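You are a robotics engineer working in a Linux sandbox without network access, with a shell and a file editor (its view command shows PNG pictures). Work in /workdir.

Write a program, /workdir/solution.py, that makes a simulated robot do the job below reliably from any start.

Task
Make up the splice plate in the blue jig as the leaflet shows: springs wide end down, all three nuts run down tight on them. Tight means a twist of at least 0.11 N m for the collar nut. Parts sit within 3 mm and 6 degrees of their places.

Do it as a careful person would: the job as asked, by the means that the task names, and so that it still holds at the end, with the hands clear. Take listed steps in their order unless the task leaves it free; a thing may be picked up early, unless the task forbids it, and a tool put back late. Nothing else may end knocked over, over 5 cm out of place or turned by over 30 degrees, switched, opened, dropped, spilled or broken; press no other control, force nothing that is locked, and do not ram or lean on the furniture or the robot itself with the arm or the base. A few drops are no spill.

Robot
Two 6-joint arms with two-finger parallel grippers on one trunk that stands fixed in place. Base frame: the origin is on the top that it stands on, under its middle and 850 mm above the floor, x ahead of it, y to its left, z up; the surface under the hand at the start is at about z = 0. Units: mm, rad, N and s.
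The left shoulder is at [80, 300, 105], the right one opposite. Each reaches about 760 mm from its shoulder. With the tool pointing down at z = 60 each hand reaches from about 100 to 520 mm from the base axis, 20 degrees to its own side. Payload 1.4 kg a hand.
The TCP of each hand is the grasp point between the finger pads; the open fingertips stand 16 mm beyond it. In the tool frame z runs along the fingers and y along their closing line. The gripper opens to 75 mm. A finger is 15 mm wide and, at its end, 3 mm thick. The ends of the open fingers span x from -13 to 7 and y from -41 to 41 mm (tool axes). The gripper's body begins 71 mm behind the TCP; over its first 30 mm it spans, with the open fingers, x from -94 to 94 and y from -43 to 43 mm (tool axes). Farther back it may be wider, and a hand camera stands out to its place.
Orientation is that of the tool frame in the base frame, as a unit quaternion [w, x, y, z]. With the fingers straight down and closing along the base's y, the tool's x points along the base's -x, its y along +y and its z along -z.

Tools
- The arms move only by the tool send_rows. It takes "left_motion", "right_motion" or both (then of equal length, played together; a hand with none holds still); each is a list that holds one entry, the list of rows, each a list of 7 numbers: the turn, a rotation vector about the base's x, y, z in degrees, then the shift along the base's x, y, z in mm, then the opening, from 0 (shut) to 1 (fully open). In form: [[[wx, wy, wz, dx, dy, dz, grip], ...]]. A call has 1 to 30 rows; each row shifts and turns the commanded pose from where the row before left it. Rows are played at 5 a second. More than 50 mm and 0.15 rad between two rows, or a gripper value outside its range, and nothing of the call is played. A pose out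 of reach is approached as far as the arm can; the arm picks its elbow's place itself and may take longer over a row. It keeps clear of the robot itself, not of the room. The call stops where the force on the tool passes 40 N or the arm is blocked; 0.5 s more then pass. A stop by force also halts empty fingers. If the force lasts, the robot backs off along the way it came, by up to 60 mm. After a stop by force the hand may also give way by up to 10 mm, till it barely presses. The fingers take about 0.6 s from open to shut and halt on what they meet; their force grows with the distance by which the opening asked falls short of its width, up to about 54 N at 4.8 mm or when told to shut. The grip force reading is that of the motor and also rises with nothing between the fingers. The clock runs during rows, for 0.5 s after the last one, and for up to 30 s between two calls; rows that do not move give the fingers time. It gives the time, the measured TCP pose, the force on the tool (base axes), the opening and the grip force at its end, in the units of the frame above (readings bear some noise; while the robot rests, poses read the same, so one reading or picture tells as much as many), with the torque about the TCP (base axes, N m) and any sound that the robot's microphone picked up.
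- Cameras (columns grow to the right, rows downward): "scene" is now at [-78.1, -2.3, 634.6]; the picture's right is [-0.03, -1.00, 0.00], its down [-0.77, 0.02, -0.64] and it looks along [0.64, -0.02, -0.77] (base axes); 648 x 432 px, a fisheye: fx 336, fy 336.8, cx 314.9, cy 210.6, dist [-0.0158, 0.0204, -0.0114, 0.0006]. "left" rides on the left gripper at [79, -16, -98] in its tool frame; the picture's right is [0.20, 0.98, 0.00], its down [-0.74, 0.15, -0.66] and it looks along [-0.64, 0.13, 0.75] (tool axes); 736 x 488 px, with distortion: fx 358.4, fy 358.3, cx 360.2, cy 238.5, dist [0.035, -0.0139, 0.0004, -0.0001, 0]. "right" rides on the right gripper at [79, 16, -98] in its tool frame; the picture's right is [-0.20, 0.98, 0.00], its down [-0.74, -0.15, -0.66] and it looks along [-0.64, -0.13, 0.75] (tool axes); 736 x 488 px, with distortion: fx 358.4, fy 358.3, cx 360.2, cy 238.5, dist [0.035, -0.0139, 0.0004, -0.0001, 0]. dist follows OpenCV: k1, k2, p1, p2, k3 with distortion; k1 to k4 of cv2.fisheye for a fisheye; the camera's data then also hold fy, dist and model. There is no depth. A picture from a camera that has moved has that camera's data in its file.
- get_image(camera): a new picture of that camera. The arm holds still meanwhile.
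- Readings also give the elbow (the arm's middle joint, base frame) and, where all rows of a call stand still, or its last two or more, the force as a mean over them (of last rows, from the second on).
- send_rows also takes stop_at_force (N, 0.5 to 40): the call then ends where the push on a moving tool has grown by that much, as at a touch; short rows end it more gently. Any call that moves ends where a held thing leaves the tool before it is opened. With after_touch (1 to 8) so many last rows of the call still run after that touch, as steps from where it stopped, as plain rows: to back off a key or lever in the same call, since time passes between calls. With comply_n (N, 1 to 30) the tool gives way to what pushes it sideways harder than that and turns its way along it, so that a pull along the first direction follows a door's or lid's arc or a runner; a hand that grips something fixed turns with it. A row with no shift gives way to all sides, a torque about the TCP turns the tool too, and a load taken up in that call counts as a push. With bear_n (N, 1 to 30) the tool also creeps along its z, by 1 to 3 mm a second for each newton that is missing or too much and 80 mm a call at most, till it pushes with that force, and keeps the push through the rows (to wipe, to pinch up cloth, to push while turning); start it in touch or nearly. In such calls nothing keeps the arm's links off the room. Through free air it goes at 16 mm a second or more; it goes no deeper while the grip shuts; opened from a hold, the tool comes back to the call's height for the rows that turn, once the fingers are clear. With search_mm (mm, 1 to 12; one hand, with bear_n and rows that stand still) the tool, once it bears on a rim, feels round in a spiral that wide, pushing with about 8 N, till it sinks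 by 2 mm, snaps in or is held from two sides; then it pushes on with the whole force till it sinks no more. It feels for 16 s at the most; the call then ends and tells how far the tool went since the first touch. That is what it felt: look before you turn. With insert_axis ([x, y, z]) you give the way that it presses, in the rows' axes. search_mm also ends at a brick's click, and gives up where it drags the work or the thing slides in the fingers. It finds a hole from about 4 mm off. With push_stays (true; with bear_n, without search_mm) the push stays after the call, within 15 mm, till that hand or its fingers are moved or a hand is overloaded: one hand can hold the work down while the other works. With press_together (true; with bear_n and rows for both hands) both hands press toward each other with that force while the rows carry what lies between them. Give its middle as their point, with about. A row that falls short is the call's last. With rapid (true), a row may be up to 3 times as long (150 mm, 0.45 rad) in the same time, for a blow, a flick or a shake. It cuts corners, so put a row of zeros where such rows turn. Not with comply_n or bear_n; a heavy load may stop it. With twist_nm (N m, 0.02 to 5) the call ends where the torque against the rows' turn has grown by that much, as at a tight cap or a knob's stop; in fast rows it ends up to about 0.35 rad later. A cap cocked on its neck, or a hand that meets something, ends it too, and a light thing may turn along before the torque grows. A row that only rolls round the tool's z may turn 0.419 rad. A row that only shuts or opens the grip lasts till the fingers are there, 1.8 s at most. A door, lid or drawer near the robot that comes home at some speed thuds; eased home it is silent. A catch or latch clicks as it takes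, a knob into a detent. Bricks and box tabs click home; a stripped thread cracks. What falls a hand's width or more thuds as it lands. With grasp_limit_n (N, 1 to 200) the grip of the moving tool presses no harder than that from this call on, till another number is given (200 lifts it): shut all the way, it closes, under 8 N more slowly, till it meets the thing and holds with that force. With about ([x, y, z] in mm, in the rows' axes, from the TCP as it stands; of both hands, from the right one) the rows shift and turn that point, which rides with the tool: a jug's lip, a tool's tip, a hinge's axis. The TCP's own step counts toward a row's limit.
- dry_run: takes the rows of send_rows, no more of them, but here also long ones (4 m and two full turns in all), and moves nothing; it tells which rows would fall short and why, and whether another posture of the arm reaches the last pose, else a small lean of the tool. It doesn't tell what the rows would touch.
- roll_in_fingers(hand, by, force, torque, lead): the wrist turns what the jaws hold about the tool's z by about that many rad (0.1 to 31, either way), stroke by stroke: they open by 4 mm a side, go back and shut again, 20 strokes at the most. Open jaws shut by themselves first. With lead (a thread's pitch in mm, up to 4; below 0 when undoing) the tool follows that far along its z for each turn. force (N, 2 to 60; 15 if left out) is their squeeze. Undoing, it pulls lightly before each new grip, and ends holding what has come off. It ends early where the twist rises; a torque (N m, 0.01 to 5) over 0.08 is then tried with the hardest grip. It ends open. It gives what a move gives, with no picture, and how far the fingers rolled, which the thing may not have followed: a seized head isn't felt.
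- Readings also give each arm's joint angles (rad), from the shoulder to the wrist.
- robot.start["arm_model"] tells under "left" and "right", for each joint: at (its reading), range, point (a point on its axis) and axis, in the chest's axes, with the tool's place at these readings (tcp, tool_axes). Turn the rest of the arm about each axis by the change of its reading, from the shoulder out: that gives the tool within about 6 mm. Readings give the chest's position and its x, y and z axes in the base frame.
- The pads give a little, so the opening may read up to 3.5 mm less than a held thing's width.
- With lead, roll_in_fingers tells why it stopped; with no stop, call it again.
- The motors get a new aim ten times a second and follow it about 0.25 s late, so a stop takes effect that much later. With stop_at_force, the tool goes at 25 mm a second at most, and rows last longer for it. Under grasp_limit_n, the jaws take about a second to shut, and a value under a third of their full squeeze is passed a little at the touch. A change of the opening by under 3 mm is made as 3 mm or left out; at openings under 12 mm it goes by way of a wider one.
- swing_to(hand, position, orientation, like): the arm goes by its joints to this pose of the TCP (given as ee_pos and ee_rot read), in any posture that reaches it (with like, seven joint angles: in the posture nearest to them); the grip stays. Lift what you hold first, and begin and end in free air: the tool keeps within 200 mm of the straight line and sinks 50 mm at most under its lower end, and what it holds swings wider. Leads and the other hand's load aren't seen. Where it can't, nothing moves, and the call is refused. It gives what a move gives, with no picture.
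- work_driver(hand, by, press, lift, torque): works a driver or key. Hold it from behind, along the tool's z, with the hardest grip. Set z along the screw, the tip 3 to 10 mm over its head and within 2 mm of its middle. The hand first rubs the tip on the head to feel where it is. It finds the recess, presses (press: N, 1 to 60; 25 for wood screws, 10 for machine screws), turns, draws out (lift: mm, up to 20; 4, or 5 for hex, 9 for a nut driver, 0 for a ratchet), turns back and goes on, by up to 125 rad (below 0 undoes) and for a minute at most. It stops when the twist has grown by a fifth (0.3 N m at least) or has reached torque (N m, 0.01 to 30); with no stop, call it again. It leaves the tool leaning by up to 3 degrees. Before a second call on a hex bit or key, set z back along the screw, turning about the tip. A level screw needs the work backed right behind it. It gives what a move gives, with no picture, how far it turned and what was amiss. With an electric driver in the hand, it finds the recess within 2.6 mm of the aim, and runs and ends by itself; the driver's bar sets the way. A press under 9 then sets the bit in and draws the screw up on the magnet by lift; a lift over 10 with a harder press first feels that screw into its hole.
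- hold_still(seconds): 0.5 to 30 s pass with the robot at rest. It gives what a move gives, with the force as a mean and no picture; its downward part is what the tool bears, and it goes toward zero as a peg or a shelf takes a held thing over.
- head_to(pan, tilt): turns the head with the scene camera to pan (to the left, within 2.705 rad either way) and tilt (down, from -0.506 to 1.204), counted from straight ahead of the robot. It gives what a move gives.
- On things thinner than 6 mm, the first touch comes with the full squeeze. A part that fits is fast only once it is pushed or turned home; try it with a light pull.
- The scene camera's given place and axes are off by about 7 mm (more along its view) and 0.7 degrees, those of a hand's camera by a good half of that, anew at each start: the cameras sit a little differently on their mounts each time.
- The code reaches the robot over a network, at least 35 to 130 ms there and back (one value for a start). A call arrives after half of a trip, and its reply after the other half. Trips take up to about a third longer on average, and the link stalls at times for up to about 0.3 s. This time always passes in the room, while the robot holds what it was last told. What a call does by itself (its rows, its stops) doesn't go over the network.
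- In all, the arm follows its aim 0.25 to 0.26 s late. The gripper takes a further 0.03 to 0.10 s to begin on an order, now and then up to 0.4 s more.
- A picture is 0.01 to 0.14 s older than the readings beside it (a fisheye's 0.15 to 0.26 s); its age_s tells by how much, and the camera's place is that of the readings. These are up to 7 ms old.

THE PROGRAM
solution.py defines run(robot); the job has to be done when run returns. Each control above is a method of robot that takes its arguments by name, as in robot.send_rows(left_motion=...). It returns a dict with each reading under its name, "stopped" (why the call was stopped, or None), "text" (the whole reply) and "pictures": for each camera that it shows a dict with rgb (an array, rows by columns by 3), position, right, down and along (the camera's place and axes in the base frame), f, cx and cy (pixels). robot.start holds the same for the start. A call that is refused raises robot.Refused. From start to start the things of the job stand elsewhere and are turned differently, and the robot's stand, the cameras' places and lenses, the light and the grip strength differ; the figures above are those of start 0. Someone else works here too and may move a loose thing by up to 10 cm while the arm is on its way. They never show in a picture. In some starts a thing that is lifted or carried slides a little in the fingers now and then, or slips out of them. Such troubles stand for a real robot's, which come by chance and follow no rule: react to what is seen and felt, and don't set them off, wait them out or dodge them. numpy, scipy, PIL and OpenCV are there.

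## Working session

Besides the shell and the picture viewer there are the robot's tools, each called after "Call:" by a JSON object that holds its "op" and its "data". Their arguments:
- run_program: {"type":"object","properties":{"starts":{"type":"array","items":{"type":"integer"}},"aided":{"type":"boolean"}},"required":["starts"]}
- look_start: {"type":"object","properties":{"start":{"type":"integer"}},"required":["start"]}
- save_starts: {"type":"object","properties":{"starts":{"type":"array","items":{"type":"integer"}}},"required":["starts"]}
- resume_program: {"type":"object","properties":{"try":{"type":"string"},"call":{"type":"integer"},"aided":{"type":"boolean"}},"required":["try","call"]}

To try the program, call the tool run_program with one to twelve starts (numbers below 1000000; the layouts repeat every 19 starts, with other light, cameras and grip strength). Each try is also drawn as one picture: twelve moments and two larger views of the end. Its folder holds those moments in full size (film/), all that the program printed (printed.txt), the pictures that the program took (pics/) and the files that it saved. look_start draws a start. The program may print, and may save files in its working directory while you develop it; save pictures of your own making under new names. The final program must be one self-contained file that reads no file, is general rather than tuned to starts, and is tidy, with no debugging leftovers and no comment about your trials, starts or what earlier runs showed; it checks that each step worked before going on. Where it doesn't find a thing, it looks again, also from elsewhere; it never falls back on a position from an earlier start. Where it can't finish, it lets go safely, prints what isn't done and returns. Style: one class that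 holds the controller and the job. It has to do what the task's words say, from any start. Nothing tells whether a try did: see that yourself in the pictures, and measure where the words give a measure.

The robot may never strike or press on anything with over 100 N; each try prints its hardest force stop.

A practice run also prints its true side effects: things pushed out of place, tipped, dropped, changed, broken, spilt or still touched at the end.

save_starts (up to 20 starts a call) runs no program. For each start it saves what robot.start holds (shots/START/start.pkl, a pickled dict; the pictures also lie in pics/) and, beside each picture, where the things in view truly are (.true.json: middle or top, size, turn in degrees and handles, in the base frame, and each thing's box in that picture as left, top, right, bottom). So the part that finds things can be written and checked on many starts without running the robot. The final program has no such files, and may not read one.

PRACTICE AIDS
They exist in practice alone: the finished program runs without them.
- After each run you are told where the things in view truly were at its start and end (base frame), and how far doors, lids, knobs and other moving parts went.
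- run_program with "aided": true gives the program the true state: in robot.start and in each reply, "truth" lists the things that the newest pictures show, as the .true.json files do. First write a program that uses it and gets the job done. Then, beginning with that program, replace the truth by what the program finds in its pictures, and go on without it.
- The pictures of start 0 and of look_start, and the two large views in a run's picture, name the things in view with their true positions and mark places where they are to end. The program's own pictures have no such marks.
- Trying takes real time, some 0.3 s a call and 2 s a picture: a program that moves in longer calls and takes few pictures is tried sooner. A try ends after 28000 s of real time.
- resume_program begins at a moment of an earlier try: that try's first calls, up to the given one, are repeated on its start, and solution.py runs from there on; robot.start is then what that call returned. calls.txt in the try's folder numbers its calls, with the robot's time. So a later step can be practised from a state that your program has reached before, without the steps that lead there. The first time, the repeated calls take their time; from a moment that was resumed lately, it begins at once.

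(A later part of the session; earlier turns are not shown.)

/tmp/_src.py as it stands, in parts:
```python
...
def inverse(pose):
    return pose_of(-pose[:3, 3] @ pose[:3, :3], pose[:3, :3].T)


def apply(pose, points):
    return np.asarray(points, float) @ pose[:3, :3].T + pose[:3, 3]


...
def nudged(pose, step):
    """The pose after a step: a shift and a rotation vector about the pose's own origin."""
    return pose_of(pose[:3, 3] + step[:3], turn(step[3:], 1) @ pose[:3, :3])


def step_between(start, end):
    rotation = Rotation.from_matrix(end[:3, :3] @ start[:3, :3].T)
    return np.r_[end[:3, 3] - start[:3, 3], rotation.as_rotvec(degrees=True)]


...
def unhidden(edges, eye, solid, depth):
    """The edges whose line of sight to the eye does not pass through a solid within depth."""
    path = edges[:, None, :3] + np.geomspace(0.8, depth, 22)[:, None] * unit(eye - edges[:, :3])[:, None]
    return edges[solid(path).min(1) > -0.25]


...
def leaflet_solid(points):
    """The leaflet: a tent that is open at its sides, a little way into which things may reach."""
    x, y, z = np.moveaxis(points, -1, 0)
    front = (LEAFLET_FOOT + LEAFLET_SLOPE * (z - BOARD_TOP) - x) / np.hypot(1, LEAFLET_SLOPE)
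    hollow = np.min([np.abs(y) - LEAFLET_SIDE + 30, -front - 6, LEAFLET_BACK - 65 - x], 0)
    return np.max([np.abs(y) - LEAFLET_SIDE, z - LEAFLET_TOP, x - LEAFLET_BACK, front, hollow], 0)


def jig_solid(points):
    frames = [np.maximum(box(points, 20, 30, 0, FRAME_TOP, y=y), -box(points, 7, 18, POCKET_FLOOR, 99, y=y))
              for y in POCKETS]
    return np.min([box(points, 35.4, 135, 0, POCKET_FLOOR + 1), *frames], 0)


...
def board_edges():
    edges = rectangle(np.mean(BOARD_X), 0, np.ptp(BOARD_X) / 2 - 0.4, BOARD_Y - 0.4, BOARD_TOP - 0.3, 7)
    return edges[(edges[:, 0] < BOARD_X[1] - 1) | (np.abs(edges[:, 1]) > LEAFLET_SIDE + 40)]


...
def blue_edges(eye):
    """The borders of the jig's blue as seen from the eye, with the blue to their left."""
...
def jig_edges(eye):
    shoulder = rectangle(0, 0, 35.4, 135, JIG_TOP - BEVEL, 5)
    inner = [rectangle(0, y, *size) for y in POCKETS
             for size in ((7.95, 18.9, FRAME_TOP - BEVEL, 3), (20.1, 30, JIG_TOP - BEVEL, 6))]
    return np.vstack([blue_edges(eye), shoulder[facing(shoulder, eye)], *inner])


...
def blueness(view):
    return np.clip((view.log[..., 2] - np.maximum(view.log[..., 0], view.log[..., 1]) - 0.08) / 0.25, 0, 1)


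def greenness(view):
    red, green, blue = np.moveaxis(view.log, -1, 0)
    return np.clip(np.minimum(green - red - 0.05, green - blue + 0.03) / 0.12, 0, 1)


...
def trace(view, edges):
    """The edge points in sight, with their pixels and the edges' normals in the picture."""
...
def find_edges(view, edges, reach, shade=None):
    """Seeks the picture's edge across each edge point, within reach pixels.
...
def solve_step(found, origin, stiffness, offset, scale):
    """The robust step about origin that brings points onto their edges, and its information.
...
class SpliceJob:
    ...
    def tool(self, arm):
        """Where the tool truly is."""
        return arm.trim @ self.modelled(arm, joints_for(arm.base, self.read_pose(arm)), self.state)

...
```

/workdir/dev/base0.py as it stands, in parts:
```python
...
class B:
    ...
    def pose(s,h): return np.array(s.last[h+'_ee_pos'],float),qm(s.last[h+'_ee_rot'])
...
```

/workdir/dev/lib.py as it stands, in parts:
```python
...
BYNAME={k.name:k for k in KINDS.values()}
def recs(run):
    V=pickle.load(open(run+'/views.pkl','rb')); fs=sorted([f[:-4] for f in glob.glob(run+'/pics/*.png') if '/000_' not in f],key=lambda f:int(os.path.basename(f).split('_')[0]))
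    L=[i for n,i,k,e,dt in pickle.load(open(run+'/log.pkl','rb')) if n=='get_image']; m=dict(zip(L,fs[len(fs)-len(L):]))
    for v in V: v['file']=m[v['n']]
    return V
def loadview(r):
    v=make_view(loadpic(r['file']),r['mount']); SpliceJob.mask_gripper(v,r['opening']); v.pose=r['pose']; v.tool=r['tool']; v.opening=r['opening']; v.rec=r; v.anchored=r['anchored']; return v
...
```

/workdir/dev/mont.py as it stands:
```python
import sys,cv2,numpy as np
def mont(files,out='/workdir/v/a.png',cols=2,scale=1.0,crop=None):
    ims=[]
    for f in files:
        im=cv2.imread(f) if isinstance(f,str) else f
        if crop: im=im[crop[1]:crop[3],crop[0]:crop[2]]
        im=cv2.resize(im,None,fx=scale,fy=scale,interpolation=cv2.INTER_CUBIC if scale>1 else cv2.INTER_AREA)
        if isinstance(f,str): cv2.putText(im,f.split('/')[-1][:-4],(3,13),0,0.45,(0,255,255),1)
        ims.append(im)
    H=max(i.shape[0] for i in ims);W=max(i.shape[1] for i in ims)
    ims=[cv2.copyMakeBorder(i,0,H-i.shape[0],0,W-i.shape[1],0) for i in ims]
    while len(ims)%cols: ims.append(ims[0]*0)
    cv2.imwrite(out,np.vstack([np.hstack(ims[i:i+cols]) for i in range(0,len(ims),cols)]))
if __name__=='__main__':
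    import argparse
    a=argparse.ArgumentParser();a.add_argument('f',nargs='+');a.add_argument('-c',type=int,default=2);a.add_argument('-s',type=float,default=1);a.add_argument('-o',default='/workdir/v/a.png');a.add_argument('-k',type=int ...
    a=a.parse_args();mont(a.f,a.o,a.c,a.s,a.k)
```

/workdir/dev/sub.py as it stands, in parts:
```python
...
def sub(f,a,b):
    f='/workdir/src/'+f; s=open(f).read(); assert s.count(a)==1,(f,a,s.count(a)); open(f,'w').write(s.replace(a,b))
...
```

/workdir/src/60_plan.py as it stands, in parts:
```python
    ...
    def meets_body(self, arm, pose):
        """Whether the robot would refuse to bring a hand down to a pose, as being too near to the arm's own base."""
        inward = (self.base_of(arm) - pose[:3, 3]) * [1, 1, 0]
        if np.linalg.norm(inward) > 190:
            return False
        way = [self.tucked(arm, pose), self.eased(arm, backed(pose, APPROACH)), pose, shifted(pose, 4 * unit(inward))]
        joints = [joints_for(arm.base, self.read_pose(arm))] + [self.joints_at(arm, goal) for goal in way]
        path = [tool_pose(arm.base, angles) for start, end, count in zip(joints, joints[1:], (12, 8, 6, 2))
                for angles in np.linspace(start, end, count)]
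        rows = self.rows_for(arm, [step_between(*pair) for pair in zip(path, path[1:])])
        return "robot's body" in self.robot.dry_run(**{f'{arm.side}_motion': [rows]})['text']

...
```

View /workdir/v/a.png

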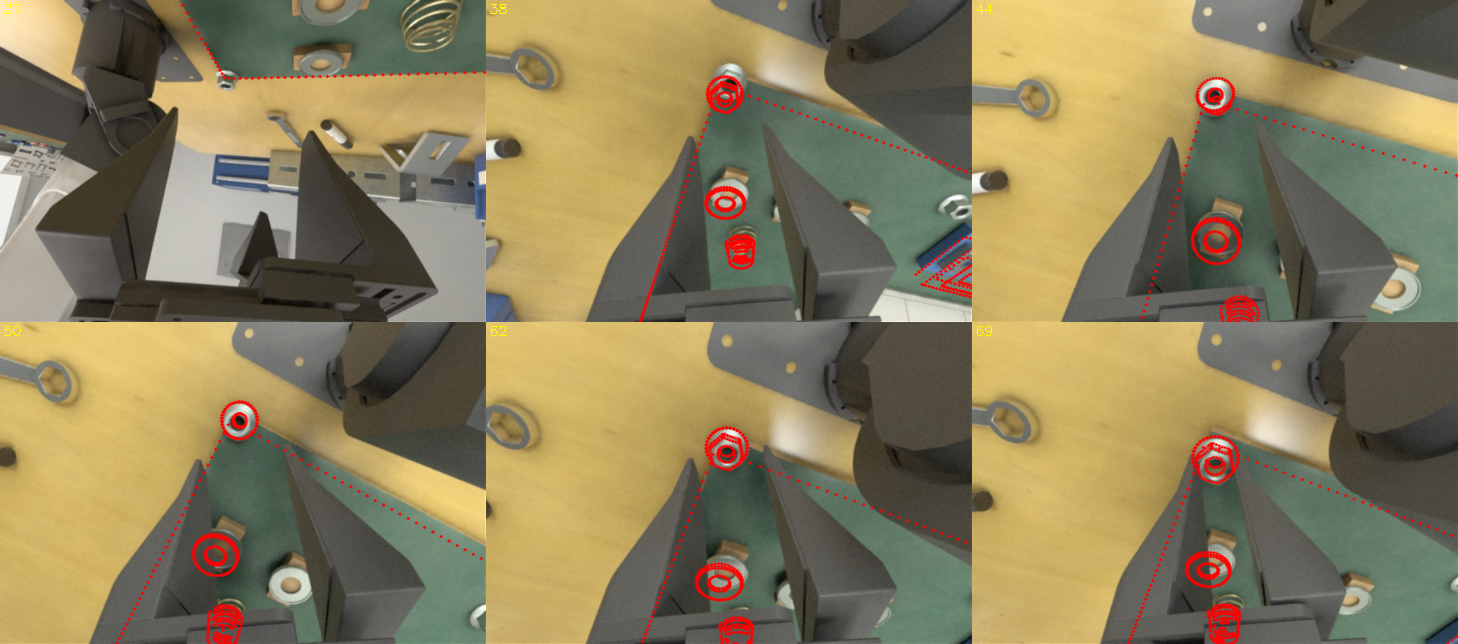

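```bash
cd /workdir/dev; python - <<'E'
from sub import *
sub('60_plan.py','''"robot's body" in self.robot''',"""'would meet' in self.robot""")
E
grep -n "def loadview" -A10 lib.py; grep -n "def recs" -A8 lib.py; cat > edgechk.py <<'E'
from lib import *
for run in sys.argv[1:]:
    out=[]; R=recs('/workdir/runs/'+run)
    for r in R:
        if r['anchored']: continue
        v=loadview(r); E=board_edges(); g=greenness(v)
        for name,sel in (('near',E[:,0]<-99),('side',np.abs(E[:,1])>424)):
            shown=trace(v,E[sel])[0]; shown=shown[np.linalg.norm(shown[:,:3]-v.pose[:3,3],axis=1)<300]
            if len(shown)<10: continue
            p,d,gr=find_edges(v,shown,45,g)
            if len(d)>9:
                mm=d/np.linalg.norm(gr,axis=1); m=np.median(mm)
                if abs(m)>2.5 and np.mean(np.abs(mm-m)<2)>.6: out.append((r['n'],r['tag'],name,round(m,1),round(np.median(d))))
    print(run,len(R),sum(not r['anchored'] for r in R),out,flush=True)
E
export OMP_NUM_THREADS=1 OPENBLAS_NUM_THREADS=1; (timeout 280 python edgechk.py 022_start167 022_start186 020_start148 020_start133 020_start138 020_start143 020_start145 > /tmp/a.txt &  timeout 280 python edgechk.py 020_start146 020_start147 020_start149 020_start150 020_start151 020_start153 020_start157 > /tmp/b.txt; wait); cat /tmp/a.txt /tmp/b.txt | cut -c1-700
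```

```text
34:def loadview(r):
35-    v=make_view(loadpic(r['file']),r['mount']); SpliceJob.mask_gripper(v,r['opening']); v.pose=r['pose']; v.tool=r['tool']; v.opening=r['opening']; v.rec=r; v.anchored=r['anchored']; return v
36-JIGS={0:(280,100),1:(280,100),2:(280,0),3:(280,100),4:(230,50),5:(280,500),6:(230,150),7:(280,50),8:(230,100),9:(280,150),10:(280,100),11:(280,150),12:(230,100),13:(230,0),14:(230,200),15:(230,50),16:(280,150),17:(280,100),18:(280,200)}
37-def jig_of(run): return np.array([*JIGS[int(run.rstrip('/').split('start')[-1])%19],0.])
29:def recs(run):
30-    V=pickle.load(open(run+'/views.pkl','rb')); fs=sorted([f[:-4] for f in glob.glob(run+'/pics/*.png') if '/000_' not in f],key=lambda f:int(os.path.basename(f).split('_')[0]))
31-    L=[i for n,i,k,e,dt in pickle.load(open(run+'/log.pkl','rb')) if n=='get_image']; m=dict(zip(L,fs[len(fs)-len(L):]))
32-    for v in V: v['file']=m[v['n']]
33-    return V
34-def loadview(r):
35-    v=make_view(loadpic(r['file']),r['mount']); SpliceJob.mask_gripper(v,r['opening']); v.pose=r['pose']; v.tool=r['tool']; v.opening=r['opening']; v.rec=r; v.anchored=r['anchored']; return v
36-JIGS={0:(280,100),1:(280,100),2:(280,0),3:(280,100),4:(230,50),5:(280,500),6:(230,150),7:(280,50),8:(230,100),9:(280,150),10:(280,100),11:(280,150),12:(230,100),13:(230,0),14:(230,200),15:(230,50),16:(280,150),17:(280,100),18:(280,200)}
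37-def jig_of(run): return np.array([*JIGS[int(run.rstrip('/').split('start')[-1])%19],0.])
022_start167 15 7 [(38, 'approach', 'near', np.float64(9.6), 20), (44, 'approach', 'near', np.float64(9.1), 20), (50, 'approach', 'near', np.float64(7.6), 16), (60, 'approach', 'near', np.float64(9.9), 20)]
022_start186 12 6 [(49, 'approach', 'near', np.float64(11.8), 25), (64, 'inspect_point', 'near', np.float64(12.6), 24)]
020_start148 343 179 []
020_start133 163 29 [(369, 'hover', 'side', np.float64(-20.1), -28), (433, 'hover', 'side', np.float64(-3.7), -7)]
020_start138 176 40 []
020_start143 184 36 [(207, 'hover', 'side', np.float64(4.0), 9)]
020_start145 195 53 [(682, 'hover', 'side', np.float64(-3.5), -7)]
020_start146 220 68 []
020_start147 175 38 []
020_start149 190 41 [(453, 'approach', 'near', np.float64(-5.6), -12), (470, 'approach', 'near', np.float64(-4.5), -12)]
020_start150 196 51 []
020_start151 176 44 []
020_start153 205 55 [(366, 'hover', 'side', np.float64(6.3), 15), (646, 'hover', 'side', np.float64(-3.2), -7)]
020_start157 165 32 []
```

```bash
cd /workdir/dev; cat > regchk.py <<'E'
from lib import *
def reg(v,r,widest):
    expected=r['tool']; mount=r['mount']; stiffness=np.linalg.inv(np.diag(np.square([2,2,2,.5,.5,.5]))); v.pose=expected@mount; eye=v.pose[:3,3]
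    things=[(BYNAME[k],p) for k,p in r['fitted']]+([(BYNAME[r['held'][0]],expected@r['held'][1])] if r['held'] else [])
    solid=lambda P: np.min([jig_solid(P),leaflet_solid(P)-4]+[k.solid(apply(inverse(p),P))-1 for k,p in things],0)
    board=unhidden(board_edges(),eye,solid,300); border,fine=unhidden(blue_edges(eye),eye,solid,60),unhidden(jig_edges(eye),eye,solid,60); marks=np.vstack([fine,board])
    blue,green=blueness(v),greenness(v); tool=expected
    for reach in [*np.geomspace(widest,5,2+int(widest/10)),4,4,3,2,2]:
        sets=[(border,blue),(board,green)] if reach>4 else [(marks,None)]
        found=[find_edges(v,e,reach,s) for e,s in sets]; found=[(p,d,-g) for p,d,g in found]
        step,_=solve_step(found,tool[:3,3],stiffness,step_between(expected,tool),reach/2.5); tool=nudged(tool,step); v.pose=tool@mount
    return step_between(expected,tool)
for run in sys.argv[1:]:
    out=[]; R=recs('/workdir/runs/'+run)
    for r in R:
        if r['anchored'] and r['n']%3: continue
        v=loadview(r); a,b=reg(v,r,20),reg(v,r,32)
        if np.abs(a-b)[:3].max()>1: out.append(f"{r['n']} {r['tag']} {r['anchored']} {a[:3].round(1)} {b[:3].round(1)}")
    print(run,len(R),*out,sep='\n  ',flush=True)
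E
export OMP_NUM_THREADS=1 OPENBLAS_NUM_THREADS=1; (timeout 280 python regchk.py 022_start167 022_start186 020_start133 020_start138 020_start143 020_start145 020_start157 > /tmp/a.txt &  timeout 280 python regchk.py 020_start146 020_start147 020_start149 020_start150 020_start151 020_start153 > /tmp/b.txt; wait); cat /tmp/a.txt /tmp/b.txt | cut -c1-200
```

```text
022_start167
  15
022_start186
  12
020_start133
  163
  369 hover False [1.  0.8 0.6] [2.2 0.6 0.4]
  856 lay_down False [ 1.1  0.2 -0.2] [-0.   0.2 -0. ]
020_start138
  176
020_start143
  184
020_start145
  195
020_start157
  165
  615 hover True [-0.   0.2 -0.4] [-0.  -1.2 -0.4]
020_start146
  220
020_start147
  175
020_start149
  190
020_start150
  196
020_start151
  176
020_start153
  205
```

```bash
cd /workdir/dev; python - <<'E'
from sub import *
sub('60_plan.py',"""'would meet' in self.robot""",'''"robot's body" in self.robot''')
E
cd ..; python dev/names.py; dev/build.sh dev/e7.py; cp -r src dev/src_023
```

```text
undefined set()
unused {'_', '_view', '__init__', '_eye'}
self.? set()
attrs never read {None}
long []
2317 solution.py
```

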